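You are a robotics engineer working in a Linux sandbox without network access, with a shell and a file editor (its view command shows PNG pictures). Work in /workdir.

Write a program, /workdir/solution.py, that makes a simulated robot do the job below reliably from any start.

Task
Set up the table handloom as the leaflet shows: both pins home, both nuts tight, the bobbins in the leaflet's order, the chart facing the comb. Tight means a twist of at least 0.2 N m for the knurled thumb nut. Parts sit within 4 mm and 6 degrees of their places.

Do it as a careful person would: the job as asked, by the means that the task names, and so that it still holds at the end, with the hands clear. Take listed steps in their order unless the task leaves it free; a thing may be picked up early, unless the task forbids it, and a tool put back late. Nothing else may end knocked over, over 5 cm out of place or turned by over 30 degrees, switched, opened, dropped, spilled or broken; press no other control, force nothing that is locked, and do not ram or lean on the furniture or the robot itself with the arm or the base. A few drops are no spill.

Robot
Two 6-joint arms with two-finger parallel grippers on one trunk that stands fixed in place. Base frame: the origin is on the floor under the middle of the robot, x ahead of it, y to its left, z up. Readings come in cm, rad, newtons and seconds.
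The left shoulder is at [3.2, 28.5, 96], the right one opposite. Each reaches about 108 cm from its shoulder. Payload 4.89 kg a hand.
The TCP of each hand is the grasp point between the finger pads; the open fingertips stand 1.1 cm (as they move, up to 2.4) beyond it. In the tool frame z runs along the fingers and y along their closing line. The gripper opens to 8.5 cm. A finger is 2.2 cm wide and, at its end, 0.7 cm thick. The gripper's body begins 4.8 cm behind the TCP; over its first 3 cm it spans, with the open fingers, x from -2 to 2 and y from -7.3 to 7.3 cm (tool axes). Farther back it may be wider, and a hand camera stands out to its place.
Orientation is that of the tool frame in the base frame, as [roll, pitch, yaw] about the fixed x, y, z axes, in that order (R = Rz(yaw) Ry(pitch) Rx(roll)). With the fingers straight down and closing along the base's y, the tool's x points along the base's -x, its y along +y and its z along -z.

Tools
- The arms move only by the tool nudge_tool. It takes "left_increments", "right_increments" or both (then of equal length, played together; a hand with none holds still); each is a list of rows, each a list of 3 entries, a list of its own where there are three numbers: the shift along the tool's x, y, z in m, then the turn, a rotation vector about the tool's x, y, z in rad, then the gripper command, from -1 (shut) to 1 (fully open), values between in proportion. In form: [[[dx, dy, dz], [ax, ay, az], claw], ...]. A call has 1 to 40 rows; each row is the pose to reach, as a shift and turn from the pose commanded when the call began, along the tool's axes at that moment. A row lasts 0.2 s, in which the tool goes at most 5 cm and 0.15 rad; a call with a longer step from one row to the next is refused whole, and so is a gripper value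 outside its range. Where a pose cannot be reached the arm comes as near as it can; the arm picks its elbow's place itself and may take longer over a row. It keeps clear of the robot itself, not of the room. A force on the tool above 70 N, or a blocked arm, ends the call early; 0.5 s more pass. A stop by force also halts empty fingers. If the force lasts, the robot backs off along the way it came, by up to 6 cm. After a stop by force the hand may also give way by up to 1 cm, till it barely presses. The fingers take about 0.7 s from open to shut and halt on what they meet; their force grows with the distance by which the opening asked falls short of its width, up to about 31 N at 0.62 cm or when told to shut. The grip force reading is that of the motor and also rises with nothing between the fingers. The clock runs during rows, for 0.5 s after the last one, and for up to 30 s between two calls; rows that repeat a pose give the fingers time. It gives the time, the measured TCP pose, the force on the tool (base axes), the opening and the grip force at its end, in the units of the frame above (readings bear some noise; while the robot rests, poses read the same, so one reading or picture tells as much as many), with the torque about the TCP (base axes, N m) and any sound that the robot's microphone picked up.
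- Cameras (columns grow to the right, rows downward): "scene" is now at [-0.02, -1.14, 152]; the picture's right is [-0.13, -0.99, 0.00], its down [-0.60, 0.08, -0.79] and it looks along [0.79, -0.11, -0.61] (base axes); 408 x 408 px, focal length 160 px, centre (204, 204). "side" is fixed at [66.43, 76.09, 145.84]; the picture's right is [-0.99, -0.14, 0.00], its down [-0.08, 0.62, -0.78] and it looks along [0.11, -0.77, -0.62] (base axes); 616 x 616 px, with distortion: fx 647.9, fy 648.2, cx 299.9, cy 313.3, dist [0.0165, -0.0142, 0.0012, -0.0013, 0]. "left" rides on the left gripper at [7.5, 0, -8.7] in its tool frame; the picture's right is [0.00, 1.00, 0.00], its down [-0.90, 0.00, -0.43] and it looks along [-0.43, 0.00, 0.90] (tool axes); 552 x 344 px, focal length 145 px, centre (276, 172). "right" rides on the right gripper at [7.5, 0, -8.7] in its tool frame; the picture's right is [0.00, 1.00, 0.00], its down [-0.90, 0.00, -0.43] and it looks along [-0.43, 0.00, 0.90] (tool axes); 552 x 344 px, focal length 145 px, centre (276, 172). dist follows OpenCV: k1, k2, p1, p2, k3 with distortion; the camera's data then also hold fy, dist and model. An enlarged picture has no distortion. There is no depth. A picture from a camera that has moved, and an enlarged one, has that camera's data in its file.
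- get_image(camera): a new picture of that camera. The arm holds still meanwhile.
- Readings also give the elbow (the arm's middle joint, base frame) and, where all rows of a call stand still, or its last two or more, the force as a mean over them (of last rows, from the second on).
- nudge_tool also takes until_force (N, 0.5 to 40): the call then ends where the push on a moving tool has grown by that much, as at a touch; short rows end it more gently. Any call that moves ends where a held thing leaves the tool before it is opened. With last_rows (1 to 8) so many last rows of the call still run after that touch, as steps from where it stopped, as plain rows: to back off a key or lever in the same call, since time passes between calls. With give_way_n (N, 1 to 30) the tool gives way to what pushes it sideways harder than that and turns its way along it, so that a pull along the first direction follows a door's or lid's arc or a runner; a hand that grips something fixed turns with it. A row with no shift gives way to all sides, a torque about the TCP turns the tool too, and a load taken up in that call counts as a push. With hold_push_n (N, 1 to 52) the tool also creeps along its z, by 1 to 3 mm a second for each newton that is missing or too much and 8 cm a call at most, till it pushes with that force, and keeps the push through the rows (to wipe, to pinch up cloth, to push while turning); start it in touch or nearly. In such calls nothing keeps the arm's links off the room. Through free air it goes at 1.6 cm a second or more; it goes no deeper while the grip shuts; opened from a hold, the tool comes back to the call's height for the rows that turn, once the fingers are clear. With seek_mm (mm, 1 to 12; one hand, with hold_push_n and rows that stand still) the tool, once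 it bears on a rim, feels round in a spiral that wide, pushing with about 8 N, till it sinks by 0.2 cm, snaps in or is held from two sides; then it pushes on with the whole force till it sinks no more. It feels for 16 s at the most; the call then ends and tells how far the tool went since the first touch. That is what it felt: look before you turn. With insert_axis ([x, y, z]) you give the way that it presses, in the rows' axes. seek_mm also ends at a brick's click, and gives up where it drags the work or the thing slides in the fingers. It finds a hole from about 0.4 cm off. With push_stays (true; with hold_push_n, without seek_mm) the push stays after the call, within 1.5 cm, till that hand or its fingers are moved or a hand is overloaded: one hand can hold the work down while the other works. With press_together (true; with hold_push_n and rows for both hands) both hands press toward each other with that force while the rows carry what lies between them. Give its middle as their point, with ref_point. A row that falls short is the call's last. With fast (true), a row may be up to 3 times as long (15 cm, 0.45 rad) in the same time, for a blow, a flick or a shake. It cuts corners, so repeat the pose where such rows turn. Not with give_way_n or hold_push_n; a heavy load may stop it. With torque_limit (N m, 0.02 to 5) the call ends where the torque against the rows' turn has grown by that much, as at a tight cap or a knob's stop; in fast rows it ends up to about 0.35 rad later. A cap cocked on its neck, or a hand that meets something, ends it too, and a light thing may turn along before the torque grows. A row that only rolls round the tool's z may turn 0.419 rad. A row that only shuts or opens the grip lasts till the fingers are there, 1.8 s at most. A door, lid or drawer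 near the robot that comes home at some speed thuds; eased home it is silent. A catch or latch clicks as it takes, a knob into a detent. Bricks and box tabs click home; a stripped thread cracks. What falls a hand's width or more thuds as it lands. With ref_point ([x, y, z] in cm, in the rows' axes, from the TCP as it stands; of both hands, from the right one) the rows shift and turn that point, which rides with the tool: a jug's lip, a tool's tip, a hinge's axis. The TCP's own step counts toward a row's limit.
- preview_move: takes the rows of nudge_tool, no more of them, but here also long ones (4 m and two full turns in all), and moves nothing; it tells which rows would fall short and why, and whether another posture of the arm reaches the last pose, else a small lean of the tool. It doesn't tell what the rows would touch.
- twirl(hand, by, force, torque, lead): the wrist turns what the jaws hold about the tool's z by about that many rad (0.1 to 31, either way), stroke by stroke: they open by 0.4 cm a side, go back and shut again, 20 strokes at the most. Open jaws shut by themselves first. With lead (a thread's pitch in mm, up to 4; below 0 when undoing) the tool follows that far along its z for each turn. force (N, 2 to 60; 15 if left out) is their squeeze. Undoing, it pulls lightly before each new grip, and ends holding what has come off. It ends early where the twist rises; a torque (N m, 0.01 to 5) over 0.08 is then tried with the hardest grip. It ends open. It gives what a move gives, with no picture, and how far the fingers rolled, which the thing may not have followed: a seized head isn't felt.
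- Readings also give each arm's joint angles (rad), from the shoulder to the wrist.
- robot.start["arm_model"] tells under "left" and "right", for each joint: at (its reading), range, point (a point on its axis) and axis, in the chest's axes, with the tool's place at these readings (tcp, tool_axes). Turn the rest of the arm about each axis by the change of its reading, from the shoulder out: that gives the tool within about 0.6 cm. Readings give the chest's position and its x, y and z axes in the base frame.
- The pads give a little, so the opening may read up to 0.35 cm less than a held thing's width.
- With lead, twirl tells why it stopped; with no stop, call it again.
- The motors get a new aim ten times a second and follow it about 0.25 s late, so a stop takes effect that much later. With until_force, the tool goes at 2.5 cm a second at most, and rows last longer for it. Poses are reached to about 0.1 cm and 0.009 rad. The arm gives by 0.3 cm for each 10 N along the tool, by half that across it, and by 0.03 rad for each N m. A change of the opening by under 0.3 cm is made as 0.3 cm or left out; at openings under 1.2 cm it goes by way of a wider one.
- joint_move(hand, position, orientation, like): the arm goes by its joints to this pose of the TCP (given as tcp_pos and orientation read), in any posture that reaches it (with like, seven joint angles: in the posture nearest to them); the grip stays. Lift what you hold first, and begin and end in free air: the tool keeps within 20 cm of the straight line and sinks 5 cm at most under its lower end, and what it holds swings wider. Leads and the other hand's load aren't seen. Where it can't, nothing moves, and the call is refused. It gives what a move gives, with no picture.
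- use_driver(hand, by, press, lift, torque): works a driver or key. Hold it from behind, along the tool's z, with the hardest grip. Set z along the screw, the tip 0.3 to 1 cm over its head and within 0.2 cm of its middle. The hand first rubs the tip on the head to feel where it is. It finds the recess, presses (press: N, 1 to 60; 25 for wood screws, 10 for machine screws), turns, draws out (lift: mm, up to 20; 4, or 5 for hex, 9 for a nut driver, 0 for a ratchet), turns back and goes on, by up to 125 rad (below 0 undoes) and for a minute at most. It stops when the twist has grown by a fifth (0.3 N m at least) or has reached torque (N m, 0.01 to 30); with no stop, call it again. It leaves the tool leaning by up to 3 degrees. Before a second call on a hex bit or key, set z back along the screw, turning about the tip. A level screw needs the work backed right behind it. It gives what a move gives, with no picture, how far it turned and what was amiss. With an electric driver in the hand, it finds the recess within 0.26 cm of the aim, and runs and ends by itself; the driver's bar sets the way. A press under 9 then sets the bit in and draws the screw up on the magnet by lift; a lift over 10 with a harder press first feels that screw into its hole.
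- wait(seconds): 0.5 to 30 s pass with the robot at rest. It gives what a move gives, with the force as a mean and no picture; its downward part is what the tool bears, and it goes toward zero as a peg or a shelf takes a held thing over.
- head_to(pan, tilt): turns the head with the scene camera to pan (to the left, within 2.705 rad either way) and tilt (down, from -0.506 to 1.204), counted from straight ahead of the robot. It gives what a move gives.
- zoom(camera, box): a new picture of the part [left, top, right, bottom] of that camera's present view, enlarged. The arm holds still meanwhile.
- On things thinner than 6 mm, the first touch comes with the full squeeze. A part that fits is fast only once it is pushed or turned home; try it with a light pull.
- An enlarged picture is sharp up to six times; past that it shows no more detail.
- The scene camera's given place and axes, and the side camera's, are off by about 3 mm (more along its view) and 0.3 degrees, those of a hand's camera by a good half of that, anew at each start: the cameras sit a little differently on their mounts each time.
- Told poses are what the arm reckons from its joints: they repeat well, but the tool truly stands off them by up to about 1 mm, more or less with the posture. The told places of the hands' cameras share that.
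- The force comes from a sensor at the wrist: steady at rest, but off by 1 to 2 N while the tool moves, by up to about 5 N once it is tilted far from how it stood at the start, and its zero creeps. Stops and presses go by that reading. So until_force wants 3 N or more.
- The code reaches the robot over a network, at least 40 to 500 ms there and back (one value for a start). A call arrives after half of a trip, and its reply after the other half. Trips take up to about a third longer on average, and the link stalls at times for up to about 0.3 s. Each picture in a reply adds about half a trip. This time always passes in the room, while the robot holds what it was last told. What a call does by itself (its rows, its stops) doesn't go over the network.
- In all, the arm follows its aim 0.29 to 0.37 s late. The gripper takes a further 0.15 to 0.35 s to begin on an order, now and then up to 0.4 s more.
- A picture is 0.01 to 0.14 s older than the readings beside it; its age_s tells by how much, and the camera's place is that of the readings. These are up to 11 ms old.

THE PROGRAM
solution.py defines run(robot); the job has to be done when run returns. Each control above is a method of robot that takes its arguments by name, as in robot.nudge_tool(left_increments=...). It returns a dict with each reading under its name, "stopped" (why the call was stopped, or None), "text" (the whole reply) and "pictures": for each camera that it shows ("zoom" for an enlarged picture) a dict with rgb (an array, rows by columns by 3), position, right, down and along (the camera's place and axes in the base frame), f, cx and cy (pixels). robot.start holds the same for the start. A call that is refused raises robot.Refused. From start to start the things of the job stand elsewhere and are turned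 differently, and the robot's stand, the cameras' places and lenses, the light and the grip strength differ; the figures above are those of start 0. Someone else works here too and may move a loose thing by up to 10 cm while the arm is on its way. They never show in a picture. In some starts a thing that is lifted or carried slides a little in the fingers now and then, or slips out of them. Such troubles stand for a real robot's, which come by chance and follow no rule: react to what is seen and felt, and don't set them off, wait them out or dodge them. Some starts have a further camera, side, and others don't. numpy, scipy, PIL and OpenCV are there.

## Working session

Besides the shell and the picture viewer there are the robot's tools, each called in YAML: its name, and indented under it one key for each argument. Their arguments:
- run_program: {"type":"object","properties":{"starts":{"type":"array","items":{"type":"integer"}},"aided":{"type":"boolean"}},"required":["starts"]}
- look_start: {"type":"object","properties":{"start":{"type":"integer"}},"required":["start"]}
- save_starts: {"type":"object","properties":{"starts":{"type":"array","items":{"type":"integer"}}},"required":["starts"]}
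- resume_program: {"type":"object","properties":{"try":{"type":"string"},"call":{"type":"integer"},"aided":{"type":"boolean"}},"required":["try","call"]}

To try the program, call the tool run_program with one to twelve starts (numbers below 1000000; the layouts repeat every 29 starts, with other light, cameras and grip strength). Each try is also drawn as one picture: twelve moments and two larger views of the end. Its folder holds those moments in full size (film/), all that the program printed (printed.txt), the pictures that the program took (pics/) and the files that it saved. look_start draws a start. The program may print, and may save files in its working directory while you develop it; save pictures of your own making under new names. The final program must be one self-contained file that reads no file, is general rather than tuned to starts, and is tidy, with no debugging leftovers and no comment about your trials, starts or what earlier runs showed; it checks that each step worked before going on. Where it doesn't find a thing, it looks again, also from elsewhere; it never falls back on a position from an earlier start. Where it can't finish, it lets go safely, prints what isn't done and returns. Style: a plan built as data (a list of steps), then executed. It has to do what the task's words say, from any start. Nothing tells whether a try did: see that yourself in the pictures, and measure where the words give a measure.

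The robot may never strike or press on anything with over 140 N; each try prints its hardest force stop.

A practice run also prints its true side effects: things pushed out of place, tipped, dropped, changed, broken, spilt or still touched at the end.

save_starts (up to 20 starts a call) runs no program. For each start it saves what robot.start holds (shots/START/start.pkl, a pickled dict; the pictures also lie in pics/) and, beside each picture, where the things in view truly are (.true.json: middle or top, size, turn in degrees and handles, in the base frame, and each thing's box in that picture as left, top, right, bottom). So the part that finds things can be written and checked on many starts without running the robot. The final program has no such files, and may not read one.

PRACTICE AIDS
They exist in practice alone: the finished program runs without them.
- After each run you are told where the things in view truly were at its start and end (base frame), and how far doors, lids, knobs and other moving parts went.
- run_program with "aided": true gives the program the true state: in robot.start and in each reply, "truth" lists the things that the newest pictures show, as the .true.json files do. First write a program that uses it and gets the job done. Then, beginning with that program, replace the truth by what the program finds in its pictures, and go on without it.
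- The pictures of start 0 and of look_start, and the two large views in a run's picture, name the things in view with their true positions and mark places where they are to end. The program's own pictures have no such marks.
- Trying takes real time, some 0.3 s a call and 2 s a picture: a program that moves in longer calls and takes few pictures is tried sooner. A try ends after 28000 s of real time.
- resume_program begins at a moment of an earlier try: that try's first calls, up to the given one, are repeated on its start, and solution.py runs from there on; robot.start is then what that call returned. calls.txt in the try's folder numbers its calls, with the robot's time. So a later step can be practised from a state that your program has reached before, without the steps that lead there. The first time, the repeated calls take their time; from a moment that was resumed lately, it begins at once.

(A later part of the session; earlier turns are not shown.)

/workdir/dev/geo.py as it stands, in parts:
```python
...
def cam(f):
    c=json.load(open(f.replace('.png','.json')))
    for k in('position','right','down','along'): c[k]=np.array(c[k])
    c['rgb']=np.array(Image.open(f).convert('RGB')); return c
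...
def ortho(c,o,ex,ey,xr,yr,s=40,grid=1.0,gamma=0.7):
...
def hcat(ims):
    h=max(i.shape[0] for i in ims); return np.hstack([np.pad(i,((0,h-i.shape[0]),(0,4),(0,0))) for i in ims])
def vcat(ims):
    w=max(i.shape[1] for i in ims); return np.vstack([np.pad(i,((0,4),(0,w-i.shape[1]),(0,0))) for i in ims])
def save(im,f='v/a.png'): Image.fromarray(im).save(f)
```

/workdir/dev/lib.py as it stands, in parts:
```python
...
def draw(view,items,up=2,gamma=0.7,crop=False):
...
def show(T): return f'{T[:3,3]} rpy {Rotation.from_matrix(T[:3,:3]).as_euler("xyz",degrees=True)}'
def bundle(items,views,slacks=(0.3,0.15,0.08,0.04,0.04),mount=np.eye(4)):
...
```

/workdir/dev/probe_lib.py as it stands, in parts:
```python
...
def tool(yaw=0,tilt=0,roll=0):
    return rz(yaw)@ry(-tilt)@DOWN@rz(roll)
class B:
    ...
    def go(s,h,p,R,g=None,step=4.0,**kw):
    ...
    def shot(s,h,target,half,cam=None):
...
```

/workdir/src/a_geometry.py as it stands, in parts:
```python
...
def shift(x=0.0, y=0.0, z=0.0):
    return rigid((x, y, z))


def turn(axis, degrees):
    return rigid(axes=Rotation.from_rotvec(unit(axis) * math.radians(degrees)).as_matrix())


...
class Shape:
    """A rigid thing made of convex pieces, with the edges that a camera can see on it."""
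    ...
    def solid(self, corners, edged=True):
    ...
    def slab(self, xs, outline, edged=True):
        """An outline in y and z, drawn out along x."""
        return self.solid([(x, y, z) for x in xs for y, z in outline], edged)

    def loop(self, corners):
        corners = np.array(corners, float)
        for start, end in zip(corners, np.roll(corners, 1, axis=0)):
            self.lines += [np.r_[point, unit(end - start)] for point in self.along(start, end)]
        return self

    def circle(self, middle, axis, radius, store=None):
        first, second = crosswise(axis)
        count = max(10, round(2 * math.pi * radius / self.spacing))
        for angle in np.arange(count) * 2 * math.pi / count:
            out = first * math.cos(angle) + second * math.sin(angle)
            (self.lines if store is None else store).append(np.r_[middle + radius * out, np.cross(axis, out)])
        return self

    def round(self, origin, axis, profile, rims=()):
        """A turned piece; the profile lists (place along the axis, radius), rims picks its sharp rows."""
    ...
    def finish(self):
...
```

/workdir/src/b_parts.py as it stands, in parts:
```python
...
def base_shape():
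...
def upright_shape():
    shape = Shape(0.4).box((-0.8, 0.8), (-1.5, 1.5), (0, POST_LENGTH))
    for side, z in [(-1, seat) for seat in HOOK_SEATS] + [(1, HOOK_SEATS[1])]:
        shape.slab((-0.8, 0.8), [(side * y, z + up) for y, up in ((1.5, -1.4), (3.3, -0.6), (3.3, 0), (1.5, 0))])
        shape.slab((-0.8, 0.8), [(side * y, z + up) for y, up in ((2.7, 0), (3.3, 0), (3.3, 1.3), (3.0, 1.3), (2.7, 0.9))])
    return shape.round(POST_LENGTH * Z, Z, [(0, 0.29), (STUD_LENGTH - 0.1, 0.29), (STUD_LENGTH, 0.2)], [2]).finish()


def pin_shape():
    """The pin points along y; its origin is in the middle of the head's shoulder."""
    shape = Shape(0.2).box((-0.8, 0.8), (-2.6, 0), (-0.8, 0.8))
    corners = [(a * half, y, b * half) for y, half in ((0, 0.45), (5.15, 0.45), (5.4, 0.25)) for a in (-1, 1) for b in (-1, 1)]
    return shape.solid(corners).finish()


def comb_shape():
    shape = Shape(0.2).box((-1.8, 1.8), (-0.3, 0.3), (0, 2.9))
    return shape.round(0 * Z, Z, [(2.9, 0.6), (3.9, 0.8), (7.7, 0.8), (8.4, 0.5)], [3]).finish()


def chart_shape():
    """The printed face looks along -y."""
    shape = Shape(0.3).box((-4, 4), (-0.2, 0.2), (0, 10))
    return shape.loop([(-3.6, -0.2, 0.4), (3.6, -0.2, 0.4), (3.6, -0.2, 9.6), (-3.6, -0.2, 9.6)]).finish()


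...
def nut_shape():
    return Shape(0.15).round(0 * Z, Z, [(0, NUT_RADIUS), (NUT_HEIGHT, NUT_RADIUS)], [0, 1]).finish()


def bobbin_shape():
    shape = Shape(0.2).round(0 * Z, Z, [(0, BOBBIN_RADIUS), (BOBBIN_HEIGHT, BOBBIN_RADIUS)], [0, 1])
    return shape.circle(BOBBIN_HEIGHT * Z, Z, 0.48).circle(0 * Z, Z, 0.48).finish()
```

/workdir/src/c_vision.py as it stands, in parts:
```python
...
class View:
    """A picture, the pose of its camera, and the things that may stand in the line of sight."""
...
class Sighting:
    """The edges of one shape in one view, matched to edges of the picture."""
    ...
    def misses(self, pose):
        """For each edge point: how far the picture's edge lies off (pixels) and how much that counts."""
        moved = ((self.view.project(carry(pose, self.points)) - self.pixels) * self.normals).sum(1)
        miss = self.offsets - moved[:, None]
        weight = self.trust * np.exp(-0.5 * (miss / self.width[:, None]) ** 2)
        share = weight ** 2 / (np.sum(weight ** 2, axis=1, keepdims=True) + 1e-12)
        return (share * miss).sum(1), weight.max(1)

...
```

View /workdir/v/a.png

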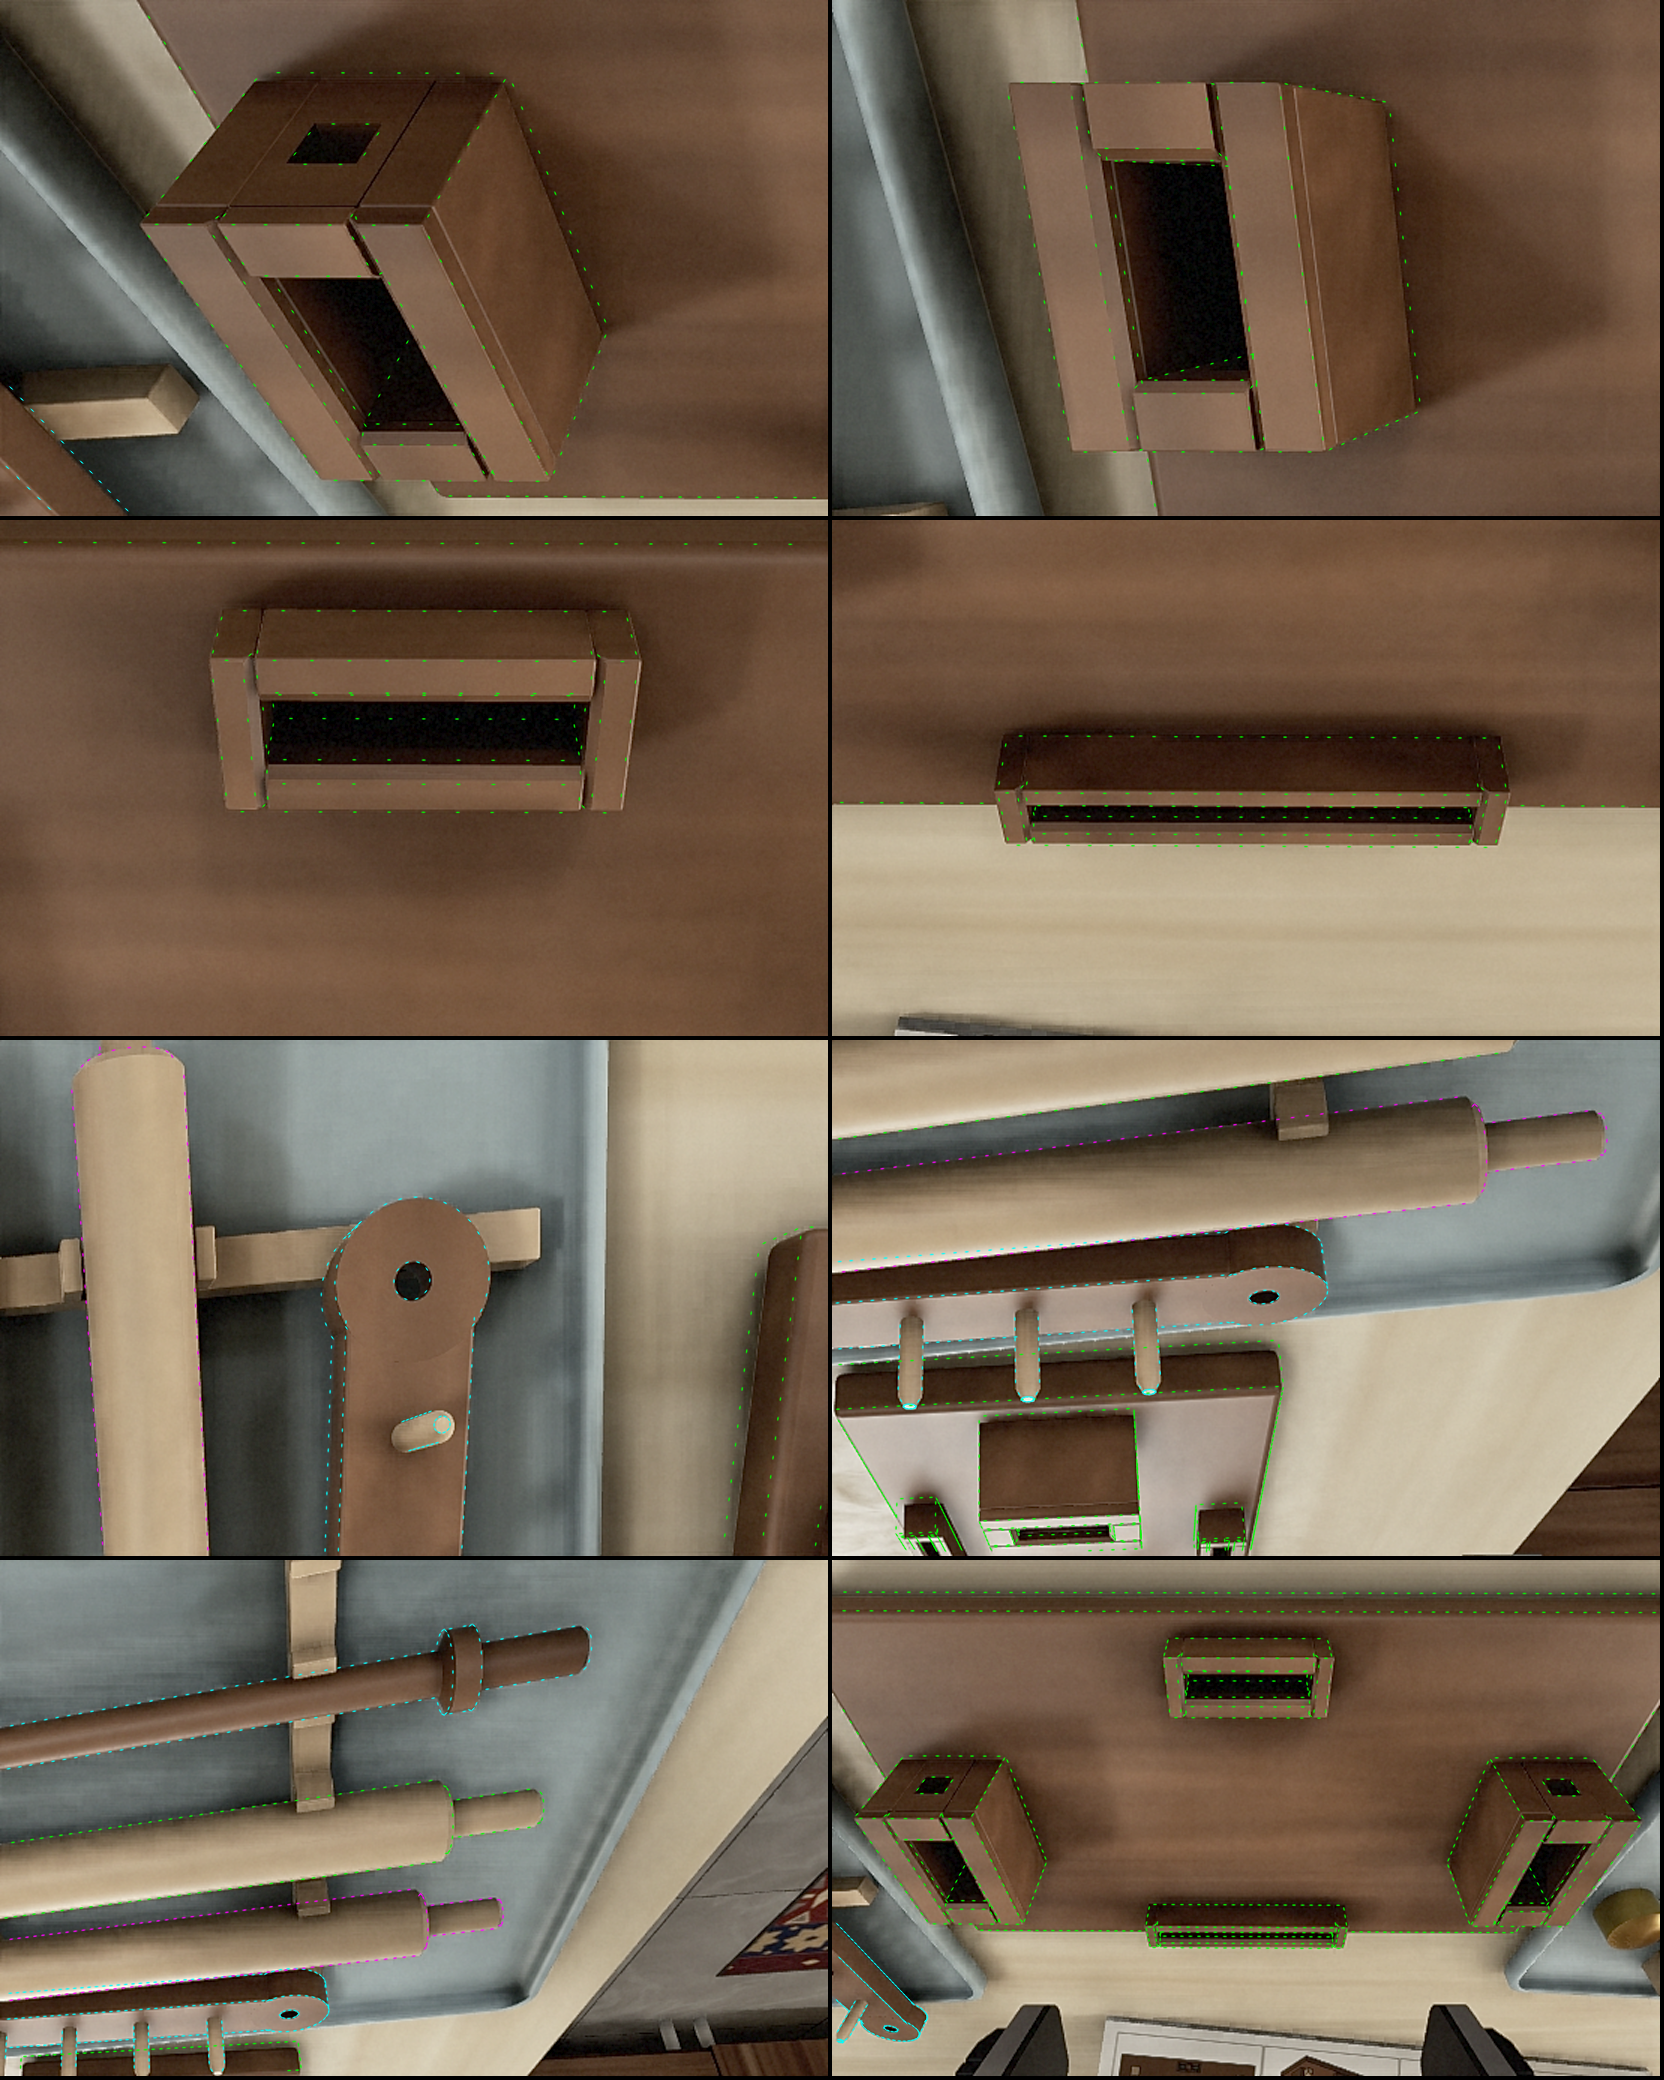

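```bash
cd /workdir; cat > dev/t2.py <<'E'
from lib import *
V=lambda i:View(cam(f'runs/005_start0/pics/{i:03d}_zoom.png'))
P=lambda x,y,z,a:shift(x,y,z)@turn(Z,a)
def refine(build,p,pose,vs,covers=(),rounds=2,steps=(-.1,-.06,-.03,-.015,0,.015,.03,.06,.1),spread=[1,1,1,3,3,3]):
    for v in vs: v.covers=list(covers)
    def score(q):
        sh=build(**q); S=[Sighting(v,sh,pose,0.025) for v in vs]
        w=np.concatenate([s.misses(pose)[1] for s in S if len(s.points)]); return w.mean()
    for r in range(rounds):
        pose,_=fit(build(**p),pose,vs,spread,(0.08,0.04))
        for k in p:
            sc=[score({**p,k:p[k]+d}) for d in steps]; p[k]=round(p[k]+steps[int(np.argmax(sc))],3)
        print(round(max(sc),3),p,show(pose),flush=True)
def pocket(shape,x,y,hx,hy,wall,foot,top,lead,deep):
    for side in (-1, 1):
        def section(half):
            return [(side * half, foot), (side * (half + wall), foot), (side * (half + wall), top),(side * (half + lead), top), (side * half, top - deep)]
        shape.solid([(x + a, y + b, z) for a, z in section(hx) for b in (-hy - wall, hy + wall)])
        shape.solid([(x + a, y + b, z) for b, z in section(hy) for a in (-hx, hx)])
def base(px,py,pt,sx,hx,hy,wall,top,lead,deep,pz,ph,cy,chx,chy,cw,ct,cl,cd,ry,rhx,rhy):
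    s=Shape(0.4).box((-px,px),(-py,py),(0,pt))
    for x in(-sx,sx):
        pocket(s,x,0,hx,hy,wall,pt,top,lead,deep)
        s.loop([(x+a*ph,-hy-wall,pz+b*ph) for a,b in((-1,-1),(1,-1),(1,1),(-1,1))])
    pocket(s,0,cy,chx,chy,cw,pt,ct,cl,cd);pocket(s,0,ry,rhx,rhy,cw,pt,ct,cl,cd)
    return s.finish()
if __name__=='__main__':
    m,poses=pickle.load(open('dev/r5.pkl','rb'))
    vs=[V(i) for i in [21,22,24,25,27,28,29,30,32,35,38,43,44,45,46]]
    for v in vs: v.pose=v.told@m
    refine(base,dict(px=13.45,py=7.15,pt=1.7,sx=10.5,hx=.83,hy=1.53,wall=1.0,top=5.2,lead=.2,deep=.25,pz=3.4,ph=.48,cy=-5.6,chx=1.88,chy=.38,cw=.5,ct=3.0,cl=.2,cd=.2,ry=6.0,rhx=4.08,rhy=.26),poses[0],vs)
E
cat > dev/t3.py <<'E'
from t2 import *
ids=[71,72,73,74,75,82,83,84,85,86,87,89,94,97,98,99,100,101,102,105,106,107,108,109,110,111,112,113,116,117,118,119,120,121,122,123,124]
vs=[V(i) for i in ids]
free=[1,1,1,3,3,3]
up,pin,comb,chart,bob,nut=upright_shape(),pin_shape(),comb_shape(),chart_shape(),bobbin_shape(),nut_shape()
items=[[up,P(89.7,17.3,74.6,-95),free],[up,P(90.7,30.3,74.6,-95),free],[pin,P(67,16.7,75.4,-5)@shift(y=-1.4),free],[pin,P(68.1,30.1,75.4,-5)@shift(y=-1.4),free],[comb,P(80.85,15.2,74.6,-95),free],[chart,P(82,28.5,74.6,-95),free],[nut,P(87.8,24.2,74.6,0),free],[base_shape(),P(80.5,-7,74,-90),free]]
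items+=[[bob,P(x,y,74.6,0),free] for x,y in[(73.7,20.9),(73.3,16.6),(74.4,29.7),(74.8,34.1),(73,12.2),(74.1,25.3)]]
m,w=bundle(items,vs); print('mount',show(m),np.round(w,2))
for it in items: print(show(it[1]))
pickle.dump((m,[it[1] for it in items]),open('dev/l5.pkl','wb'))
its=[(i[0],i[1]) for i in items]
D=lambda i:draw(vs[ids.index(i)],its,1)
save(vcat([hcat([D(72),D(85),D(86)]),hcat([D(97),D(108),D(119)]),hcat([D(122),D(123),D(113)])]))
E
python3 dev/t3.py; time python3 dev/t2.py
```

```text
mount [-0.024 -0.115  0.064] rpy [-0.327 -0.004  0.063] [0.65 0.68 0.57 0.65 0.61 0.68 0.71 0.64 0.86 0.85 0.84 0.78 0.86 0.85]
[89.713 17.335 74.761] rpy [  0.233  -0.15  -94.954]
[90.755 30.334 74.746] rpy [  0.115  -0.005 -94.707]
[66.943 15.396 75.412] rpy [ 0.481  1.231 -4.899]
[68.045 28.854 75.376] rpy [ 0.612  0.814 -5.1  ]
[81.008 15.072 74.859] rpy [  0.607  -0.214 -94.199]
[82.09  28.568 74.611] rpy [  0.241   0.132 -94.655]
[87.76  24.085 74.578] rpy [ 0.363 -2.118  0.788]
[80.48  -7.011 74.031] rpy [  0.145  -0.087 -90.187]
[73.717 20.999 74.623] rpy [-0.28   0.063 -7.788]
[73.359 16.615 74.628] rpy [-0.297 -0.001 -7.791]
[74.446 29.769 74.624] rpy [-0.398  0.046 -5.857]
[74.781 34.166 74.632] rpy [0.02  0.487 4.827]
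[73.    12.242 74.627] rpy [-0.217  0.002 -8.212]
[74.076 25.381 74.616] rpy [-0.352  0.084 -7.687]
0.52 {'px': 13.42, 'py': 7.15, 'pt': 1.7, 'sx': 10.5, 'hx': 0.8, 'hy': 1.515, 'wall': 1.015, 'top': 5.2, 'lead': 0.17, 'deep': 0.15, 'pz': 3.415, 'ph': 0.48, 'cy': -5.63, 'chx': 1.895, 'chy': 0.38, 'cw': 0.4, 'ct': 3.06, 'cl': 0.23, 'cd': 0.2, 'ry': 5.985, 'rhx': 4.08, 'rhy': 0.245} [80.576 -6.994 73.964] rpy [ -0.077  -0.035 -89.992]
0.543 {'px': 13.42, 'py': 7.135, 'pt': 1.715, 'sx': 10.5, 'hx': 0.8, 'hy': 1.515, 'wall': 1.015, 'top': 5.2, 'lead': 0.17, 'deep': 0.15, 'pz': 3.385, 'ph': 0.48, 'cy': -5.73, 'chx': 1.895, 'chy': 0.395, 'cw': 0.4, 'ct': 3.06, 'cl': 0.26, 'cd': 0.2, 'ry': 5.985, 'rhx': 4.11, 'rhy': 0.23} [80.582 -6.994 73.975] rpy [ -0.14   -0.021 -90.013]
real	0m19.527s
user	0m19.660s
sys	0m0.064s
```

View /workdir/v/a.png

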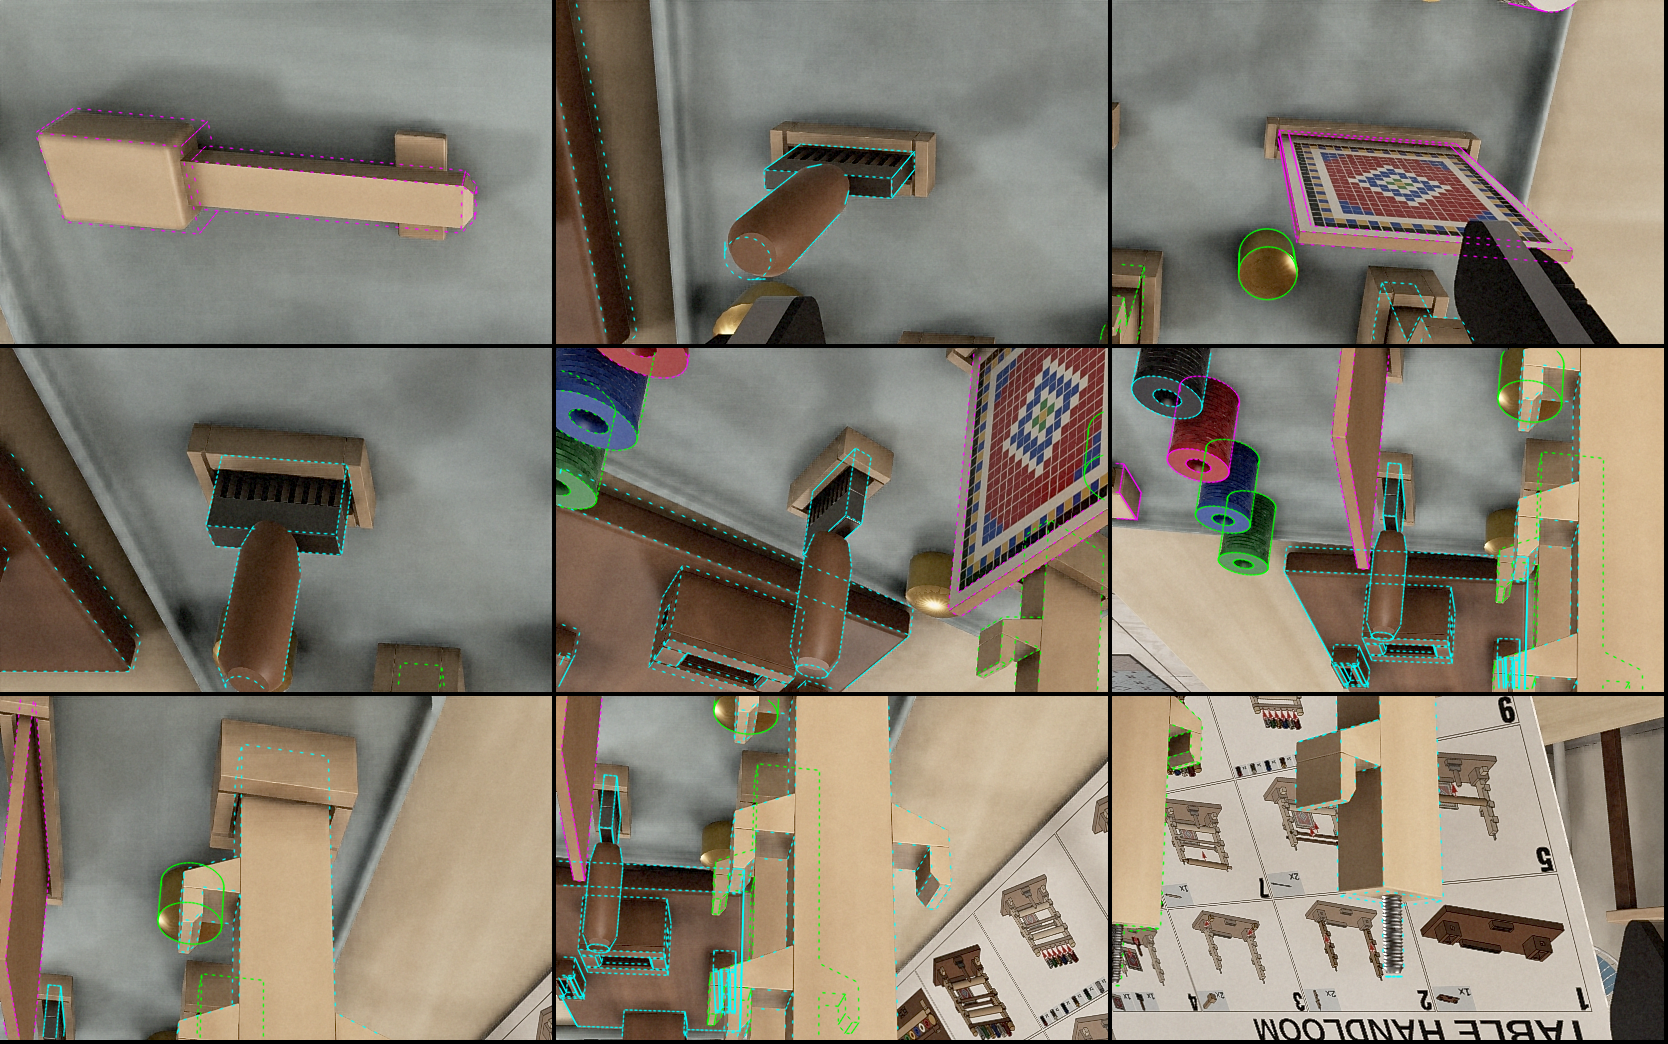

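```bash
cd /workdir; cat > dev/t4.py <<'E'
from t2 import *
def rect(x,y,hx,hy,z): return [(x+a*hx,y+b*hy,z) for a,b in((-1,-1),(1,-1),(1,1),(-1,1))]
def pocket2(s,x,y,hx,hy,ox,oy,foot,top,lead,deep):
    for side in(-1,1):
        sec=lambda h,o:[(side*h,foot),(side*o,foot),(side*o,top),(side*(h+lead),top),(side*h,top-deep)]
        s.solid([(x+a,y+b,z) for a,z in sec(hx,ox) for b in(-oy,oy)],False);s.solid([(x+a,y+b,z) for b,z in sec(hy,oy) for a in(-hx,hx)],False)
    s.loop(rect(x,y,ox,oy,top)).loop(rect(x,y,ox,oy,foot)).loop(rect(x,y,hx,hy,top-deep))
    for c,d in zip(rect(x,y,ox,oy,top),rect(x,y,ox,oy,foot)): s.loop([c,d])
def base(px,py,pt,sx,hx,hy,ox,oy,top,deep,pz,ph,cy,chx,chy,cox,coy,ct,cd,ry,rhx,rhy,rox,roy,rt):
    s=Shape(0.4).box((-px,px),(-py,py),(0,pt))
    for x in(-sx,sx):
        pocket2(s,x,0,hx,hy,ox,oy,pt,top,0.22,deep)
        s.loop([(x+a*ph,-oy,pz+b*ph) for a,b in((-1,-1),(1,-1),(1,1),(-1,1))])
    pocket2(s,0,cy,chx,chy,cox,coy,pt,ct,.2,cd);pocket2(s,0,ry,rhx,rhy,rox,roy,pt,rt,.2,cd)
    return s.finish()
m,poses=pickle.load(open('dev/r5.pkl','rb'))
vs=[V(i) for i in [21,22,24,25,27,28,29,30,32,35,38,43,44,45,46]]
for v in vs: v.pose=v.told@m
st=(-.06,-.03,-.015,0,.015,.03,.06)
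refine(base,dict(px=13.43,py=7.15,pt=1.75,sx=10.5,hx=.83,hy=1.53,ox=1.83,oy=2.53,top=5.2,deep=.25,pz=3.4,ph=.48,cy=-5.6,chx=1.88,chy=.37,cox=2.38,coy=.87,ct=3.0,cd=.25,ry=6.0,rhx=4.08,rhy=.26,rox=4.58,roy=.76,rt=3.0),poses[0],vs,steps=st)
vs=[V(i) for i in [49,50,51,52,53,55,56,58,59,60,62,64,65,66,67]]
for v in vs: v.pose=v.told@m
def rail(hw,th,sx,r,hr,px,pr,pl):
    s=Shape(0.3).box((-sx,sx),(-hw,hw),(0,th))
    for x in(-sx,sx): s.round(x*X,Z,[(0,r),(th,r)],[0,1]).circle(x*X+th*Z,Z,hr)
    for x in np.array([-2.5,-1.5,-.5,.5,1.5,2.5])*px: s.round(x*X+th*Z,Z,[(0,pr),(pl-.35,pr),(pl,.15)],[2])
    return s.finish()
refine(rail,dict(hw=1.27,th=1.2,sx=10.5,r=1.55,hr=.36,px=3,pr=.3,pl=2.4),poses[1],vs,steps=st)
def beam(a,c,r,j,l): return Shape(0.3).round(0*X,X,[(-l,j-.08),(-l+.1,j),(l-.1,j),(l,j-.08)],[0,3]).round(0*X,X,[(-a,r-c),(-a+c,r),(a-c,r),(a,r-c)],[0,3]).finish()
refine(beam,dict(a=9.5,c=.2,r=1.1,j=.5,l=11.9),poses[3],vs,steps=st)
def rod(a,b,r,j,l): return Shape(0.3).round(0*X,X,[(-l,j-.08),(-l+.1,j),(l-.1,j),(l,j-.08)],[0,3]).round(0*X,X,[(-a,r),(-b,r)],[0,1]).round(0*X,X,[(b,r),(a,r)],[0,1]).finish()
refine(rod,dict(a=9.5,b=8.9,r=.9,j=.5,l=11.9),poses[4],vs,steps=st)
m,poses=pickle.load(open('dev/l5.pkl','rb'))
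ids=[71,72,73,74,75,82,83,84,85,86,87,89,94,97,98,99,100,101,102,105,106,107,108,109,110,111,112,113,116,117,118,119,120,121,122,123,124]
vs=[V(i) for i in ids]
for v in vs: v.pose=v.told@m
fz=[1,1,.001,3,3,3]
def flat(T): T=T.copy();T[2,3]=74.62;return T
def up(hx,hy,L,z0,z1,z2,z3,o,i,lip,b0,b1,sl):
    s=Shape(0.4).box((-hx,hx),(-hy,hy),(0,L))
    for side,z in((-1,z0),(-1,z1),(-1,z2),(1,z3)):
        s.slab((-hx,hx),[(side*y,z+u) for y,u in((hy,-b0),(o,-b1),(o,0),(hy,0))]).slab((-hx,hx),[(side*y,z+u) for y,u in((i,0),(o,0),(o,lip),(i+.3,lip),(i,lip-.4))])
    return s.round(L*Z,Z,[(0,.29),(sl-.1,.29),(sl,.2)],[2]).finish()
refine(up,dict(hx=.8,hy=1.5,L=20,z0=6.1,z1=11.6,z2=16.6,z3=11.6,o=3.3,i=2.7,lip=1.3,b0=1.4,b1=.6,sl=2.2),flat(poses[1]),vs,spread=fz)
def pin(h,hl,s,l,tl,t): return Shape(0.2).box((-h,h),(-hl,0),(-h,h)).solid([(a*q,y,b*q) for y,q in((0,s),(l-tl,s),(l,t)) for a in(-1,1) for b in(-1,1)]).finish()
refine(pin,dict(h=.77,hl=2.4,s=.45,l=5.55,tl=.25,t=.25),poses[2]@shift(y=-.15),vs)
def comb(hx,hy,bz,r0,r,z1,z2,L,r2): return Shape(0.2).box((-hx,hx),(-hy,hy),(0,bz)).round(0*Z,Z,[(bz,r0),(z1,r),(z2,r),(L,r2)],[3]).finish()
refine(comb,dict(hx=1.8,hy=.3,bz=3.0,r0=.6,r=.8,z1=4,z2=7.6,L=8.1,r2=.45),flat(poses[4]),vs,spread=fz)
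def nut(r,h): return Shape(.15).round(0*Z,Z,[(0,r),(h,r)],[0,1]).finish()
refine(nut,dict(r=1.3,h=1.9),flat(poses[6]),vs,spread=[1,1,.001,.01,.01,.01])
def chart(hx,hy,h,ix,z0,z1): return Shape(.3).box((-hx,hx),(-hy,hy),(0,h)).loop([(-ix,-hy,z0),(ix,-hy,z0),(ix,-hy,z1),(-ix,-hy,z1)]).finish()
refine(chart,dict(hx=4,hy=.2,h=10,ix=3.5,z0=1.2,z1=9.5),flat(poses[5]),vs,spread=fz,rounds=3)
E
python3 dev/t4.py
cat dev/probe_lib.py > solution.py; cat >> solution.py <<'E'
def run(robot):
    b=B(robot)
    # look at the left gripper with the right camera
    b.go('left',[62,12,105],tool())
    for g in (1,-0.5,-1):
        b.go('left',[62,12,105],tool(),g=g); b.go('left',[62,12,105],tool(),g=g)
        robot.zoom(camera='left',box=[138,130,414,302])
        if g==1: b.go('right',[60,-16,110],tool(90,75))
        b.go('left',[62,12,105],tool(90))
        b.shot('right',[62,12,112],13)
        b.go('left',[62,12,105],tool(0))
        b.shot('right',[62,12,112],13)
    b.shot('right',[62,12,125],30)
    robot.get_image(camera='side')
    robot.zoom(camera='scene',box=[80,80,290,290])
    b.go('left',[60,30,105],tool())
    b.go('right',[65,-20,105],tool())
    # pull the base by its right socket
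    b.go('right',[80.5,-17.5,90],tool(),g=0.4)
    b.go('right',[80.5,-17.5,79.2],tool(),step=2)
    b.go('right',[80.5,-17.5,79.2],tool(),g=-1)
    for k in range(4):
        b.go('right',[80.5-(k+1)*.3,-17.5,79.2],tool(),until_force=25)
        r=robot.wait(seconds=0.5); print(r['right_mean force'],r['right_wrist_torque'],r['right_finger_gap'],r['right_finger_force'])
    b.go('right',[73,-17.5,79.2],tool(),until_force=25,step=0.5)
    r=robot.wait(seconds=0.5); print(r['right_mean force'],r['right_wrist_torque'])
    b.go('right',b.pose('right')[:3,3],tool(),g=0.4)
    b.go('right',b.pose('right')[:3,3]+[0,0,15],tool(),g=0.4)
    robot.get_image(camera='right')
E
```

```text
0.576 {'px': 13.415, 'py': 7.135, 'pt': 1.75, 'sx': 10.515, 'hx': 0.77, 'hy': 1.515, 'ox': 1.815, 'oy': 2.515, 'top': 5.215, 'deep': 0.28, 'pz': 3.4, 'ph': 0.465, 'cy': -5.66, 'chx': 1.895, 'chy': 0.34, 'cox': 2.365, 'coy': 0.87, 'ct': 3.06, 'cd': 0.31, 'ry': 5.97, 'rhx': 4.095, 'rhy': 0.32, 'rox': 4.64, 'roy': 0.76, 'rt': 3.0} [80.575 -6.996 73.94 ] rpy [ -0.21   -0.016 -90.001]
0.592 {'px': 13.415, 'py': 7.135, 'pt': 1.75, 'sx': 10.515, 'hx': 0.77, 'hy': 1.515, 'ox': 1.815, 'oy': 2.515, 'top': 5.215, 'deep': 0.28, 'pz': 3.4, 'ph': 0.465, 'cy': -5.66, 'chx': 1.91, 'chy': 0.28, 'cox': 2.365, 'coy': 0.87, 'ct': 3.09, 'cd': 0.37, 'ry': 5.955, 'rhx': 4.155, 'rhy': 0.35, 'rox': 4.64, 'roy': 0.745, 'rt': 3.0} [80.575 -6.994 73.943] rpy [ -0.184  -0.019 -90.01 ]
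0.757 {'hw': 1.27, 'th': 1.2, 'sx': 10.485, 'r': 1.55, 'hr': 0.36, 'px': 3, 'pr': 0.3, 'pl': 2.4} [ 85.154 -28.669  75.591] rpy [-0.062 -0.06   1.192]
0.758 {'hw': 1.27, 'th': 1.2, 'sx': 10.485, 'r': 1.55, 'hr': 0.36, 'px': 3, 'pr': 0.3, 'pl': 2.4} [ 85.151 -28.67   75.593] rpy [-0.047 -0.088  1.167]
0.822 {'a': 9.53, 'c': 0.215, 'r': 1.1, 'j': 0.5, 'l': 11.885} [ 80.574 -38.885  76.679] rpy [ 0.143 -0.107  4.85 ]
0.824 {'a': 9.545, 'c': 0.23, 'r': 1.1, 'j': 0.5, 'l': 11.885} [ 80.584 -38.884  76.679] rpy [ 0.141 -0.11   4.853]
0.796 {'a': 9.515, 'b': 8.96, 'r': 0.885, 'j': 0.485, 'l': 11.87} [ 80.945 -43.369  76.093] rpy [ 7.217 -0.113  4.837]
0.809 {'a': 9.53, 'b': 8.99, 'r': 0.885, 'j': 0.485, 'l': 11.87} [ 80.955 -43.37   76.093] rpy [ 7.216 -0.122  4.83 ]
0.71 {'hx': 0.785, 'hy': 1.485, 'L': 20.03, 'z0': 6.2, 'z1': 11.6, 'z2': 16.615, 'z3': 11.615, 'o': 3.3, 'i': 2.67, 'lip': 1.3, 'b0': 1.4, 'b1': 0.585, 'sl': 2.2} [90.744 30.345 74.622] rpy [  0.036   0.043 -94.706]
0.716 {'hx': 0.785, 'hy': 1.485, 'L': 20.03, 'z0': 6.2, 'z1': 11.6, 'z2': 16.615, 'z3': 11.6, 'o': 3.3, 'i': 2.655, 'lip': 1.3, 'b0': 1.385, 'b1': 0.585, 'sl': 2.2} [90.745 30.345 74.622] rpy [  0.078   0.038 -94.706]
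0.698 {'h': 0.77, 'hl': 2.4, 's': 0.42, 'l': 5.58, 'tl': 0.19, 't': 0.22} [66.943 15.186 75.397] rpy [ 0.054 -0.468 -4.881]
0.765 {'h': 0.77, 'hl': 2.385, 's': 0.405, 'l': 5.595, 'tl': 0.19, 't': 0.22} [66.925 15.169 75.393] rpy [ 0.112  0.374 -4.669]
0.601 {'hx': 1.8, 'hy': 0.3, 'bz': 3.1, 'r0': 0.585, 'r': 0.8, 'z1': 4, 'z2': 7.66, 'L': 8.2, 'r2': 0.55} [80.992 15.074 74.62 ] rpy [  0.315  -0.041 -94.242]
0.635 {'hx': 1.8, 'hy': 0.3, 'bz': 3.16, 'r0': 0.585, 'r': 0.8, 'z1': 4.06, 'z2': 7.72, 'L': 8.3, 'r2': 0.49} [80.99  15.085 74.621] rpy [  0.243   0.092 -94.226]
0.555 {'r': 1.315, 'h': 1.87} [87.745 24.099 74.619] rpy [ 0.363 -2.118  0.788]
0.564 {'r': 1.315, 'h': 1.84} [87.757 24.099 74.619] rpy [ 0.363 -2.118  0.788]
0.757 {'hx': 3.97, 'hy': 0.2, 'h': 9.985, 'ix': 3.515, 'z0': 1.1, 'z1': 9.6} [82.081 28.559 74.62 ] rpy [  0.198   0.025 -94.692]
0.758 {'hx': 3.97, 'hy': 0.2, 'h': 9.985, 'ix': 3.515, 'z0': 1.085, 'z1': 9.6} [82.082 28.559 74.62 ] rpy [  0.201   0.036 -94.682]
0.758 {'hx': 3.97, 'hy': 0.2, 'h': 9.985, 'ix': 3.5, 'z0': 1.085, 'z1': 9.6} [82.082 28.559 74.62 ] rpy [  0.205   0.036 -94.681]
```

run_program:
  starts: [0]
  aided: true

```text
start 0: the program ran to its end; ended at 70 s after 44 calls; force stops 0; side effects: none; picture: runs/006_start0/film.png
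truly, at the start (base frame, cm): loom base middle [80.5, -7.0, 76.6], turned -90.0 degrees; locking pin middle [68.1, 30.1, 75.4], turned -5.0 degrees; loom upright middle [89.7, 17.3, 85.7], turned -95.0 degrees; locking pin middle [67.0, 16.7, 75.4], turned -5.0 degrees; loom upright middle [90.7, 30.3, 85.7], turned -95.0 degrees; warp beam middle [80.1, -33.9, 76.7], turned 5.0 degrees; warp beam middle [80.5, -38.9, 76.7], turned 5.0 degrees; head rail middle [85.1, -28.7, 77.4], turned 1.0 degrees; heddle rod middle [88.6, -49.2, 75.9], turned -159.0 degrees; red wool bobbin middle [73.7, 20.9, 76.4], turned -95.0 degrees; blue wool bobbin middle [73.3, 16.6, 76.4], turned -95.0 degrees; yellow wool bobbin middle [74.4, 29.7, 76.4], turned -95.0 degrees; cream wool bobbin middle [74.8, 34.1, 76.4], turned -95.0 degrees; green wool bobbin middle [73.0, 12.2, 76.4], turned -95.0 degrees; black wool bobbin middle [74.1, 25.3, 76.4], turned -95.0 degrees; carpet chart middle [82.0, 28.5, 79.6], turned -95.0 degrees
truly, at the end (base frame, cm): loom base middle [73.5, -7.0, 76.6], turned -91.0 degrees; locking pin middle [68.1, 30.1, 75.4], turned -5.0 degrees; loom upright middle [89.7, 17.3, 85.7], turned -95.0 degrees; locking pin middle [67.0, 16.7, 75.4], turned -5.0 degrees; loom upright middle [90.7, 30.3, 85.7], turned -95.0 degrees; warp beam middle [80.1, -33.9, 76.7], turned 5.0 degrees; warp beam middle [80.5, -38.9, 76.7], turned 5.0 degrees; head rail middle [85.1, -28.7, 77.4], turned 1.0 degrees; heddle rod middle [88.6, -49.2, 75.9], turned -159.0 degrees; red wool bobbin middle [73.7, 20.9, 76.4], turned -95.0 degrees; blue wool bobbin middle [73.3, 16.6, 76.4], turned -95.0 degrees; yellow wool bobbin middle [74.4, 29.7, 76.4], turned -95.0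 degrees; cream wool bobbin middle [74.8, 34.1, 76.4], turned -95.0 degrees; green wool bobbin middle [73.0, 12.2, 76.4], turned -95.0 degrees; black wool bobbin middle [74.1, 25.3, 76.4], turned -95.0 degrees; carpet chart middle [82.0, 28.5, 79.6], turned -95.0 degrees
 [-0.002 -0.005  0.007] None [0.4, -0.3, 0.0] 0.0 [0.278, 0.326, 0.0, 1.422, 1.744, 1.567, 0.284] 29.7
go left [ 62  12 105] err [ 0.03 -0.02 -0.01] [-0.001 -0.002 -0.   ] None [-0.1, 0.3, 0.2] 0.0 [0.279, 0.325, 0.0, 1.429, 1.754, 1.571, 1.85] 33.7
go left [ 62  12 105] err [-0.02  0.02 -0.04] [ 0.002  0.001 -0.004] None [0.5, -0.6, 0.2] 0.0 [0.279, 0.323, 0.0, 1.431, 1.754, 1.573, 0.276] 37.6
go left [ 60  30 105] err [-0.11  0.03  0.08] [-0.001  0.003 -0.002] None [0.3, -0.2, 0.3] 0.0 [-0.026, 0.126, 0.0, 1.674, 1.803, 1.571, -0.028] 41.3
go right [ 65 -20 105] err [ 0.   -0.02 -0.03] [ 0.002 -0.002  0.002] None [0.0, 0.2, -0.3] 8.53 [0.141, 0.311, 0.0, 1.447, 1.758, 1.569, 0.14] 45.2
go right [ 80.5 -17.5  90. ] err [0.03 0.05 0.02] [-0.002  0.     0.004] None [-0.6, 0.2, 0.0] 5.91 [0.147, 0.784, 0.0, 1.096, 1.878, 1.573, 0.143] 47.3
go right [ 80.5 -17.5  79.2] err [ 0.08 -0.02 -0.04] [-0.001  0.002  0.004] None [0.0, 0.1, 0.0] 5.91 [0.145, 0.894, 0.0, 1.19, 2.087, 1.571, 0.143] 49.4
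go right [ 80.5 -17.5  79.2] err [ 0.   -0.02 -0.02] [-0.     0.004 -0.004] None [-0.4, 0.2, 0.0] 3.67 [0.147, 0.892, 0.0, 1.196, 2.091, 1.571, 0.15] 51.1
go right [ 80.2 -17.5  79.2] err [ 0.06  0.   -0.03] [ 0.003 -0.002 -0.011] None [3.1, -0.6, -0.1] 3.65 [0.147, 0.888, 0.0, 1.199, 2.087, 1.569, 0.157] 52.2
[2.02, -0.69, 0.15] [-0.01, 0.27, -0.3] 3.65 31.1
go right [ 79.9 -17.5  79.2] err [-0.04  0.   -0.03] [-0.001 -0.002 -0.002] None [2.0, -1.1, -0.1] 3.67 [0.147, 0.881, 0.0, 1.215, 2.093, 1.571, 0.148] 54.8
[1.25, -0.64, -0.01] [-0.3, -0.16, 0.01] 3.67 31.0
go right [ 79.6 -17.5  79.2] err [0.   0.01 0.  ] [-0.001 -0.004 -0.   ] None [1.0, -1.5, -0.6] 3.67 [0.148, 0.876, 0.0, 1.225, 2.098, 1.569, 0.147] 57.2
[-0.14, -0.55, 0.11] [-0.11, 0.01, -0.25] 3.65 30.1
go right [ 79.3 -17.5  79.2] err [ 0.   -0.07  0.01] [0.001 0.002 0.006] None [2.2, 0.2, -0.2] 3.67 [0.148, 0.867, 0.0, 1.243, 2.112, 1.571, 0.143] 59.6
[1.93, 0.21, -0.26] [-0.08, 0.17, -0.38] 3.67 31.3
go right [ 73.  -17.5  79.2] err [ 0.04  0.04 -0.09] [-0.004  0.005 -0.005] None [2.1, -1.6, -0.3] 3.73 [0.164, 0.749, 0.0, 1.477, 2.229, 1.574, 0.168] 64.4
[2.02, -1.19, -0.06] [0.18, 0.04, -0.38]
go right [ 73.04 -17.46  79.11] err [-0.05  0.03  0.15] [ 0.001 -0.005  0.015] None [-0.7, -0.4, 0.5] 5.97 [0.162, 0.749, 0.0, 1.47, 2.213, 1.571, 0.148] 67.4
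go right [ 72.99 -17.43  94.26] err [-0.06 -0.02  0.03] [ 0.     0.002 -0.004] None [0.0, 0.5, -0.9] 5.97 [0.162, 0.572, 0.0, 1.342, 1.918, 1.571, 0.166] 69.1
```

```bash
cd /workdir; ls runs/006_start0/pics/*.png | xargs -n1 basename | tr '\n' ' '; cat > dev/t5.py <<'E'
from lib import *
fs=sorted(glob.glob('runs/006_start0/pics/*zoom.png'))
C=[cam(f) for f in fs]
o=[62,12,105]
ims=[ortho(C[i],o,[1,0,0],[0,0,1],(-13,9),(-4,24),16,2,0.45) for i in(1,4,7,2)]
print(C[1]['position'])
own=[(255*(C[i]['rgb']/255)**.55).astype(np.uint8) for i in(0,3,6)]
big=ortho(C[9],o,[1,0,0],[0,0,1],(-30,14),(-6,40),9,5,0.5)
save(vcat([hcat(ims),hcat(own),hcat([big,cam(glob.glob('runs/006_start0/pics/*side.png')[-1])['rgb'][:414],C[10]['rgb']])]))
E
python3 dev/t5.py
```

```text
000_left.png 000_right.png 000_scene.png 000_side.png 004_zoom.png 008_zoom.png 011_zoom.png 014_zoom.png 017_zoom.png 019_zoom.png 023_zoom.png 026_zoom.png 028_zoom.png 029_zoom.png 030_side.png 032_zoom.png 054_right.png [ 60.05 -26.35 105.07]
```

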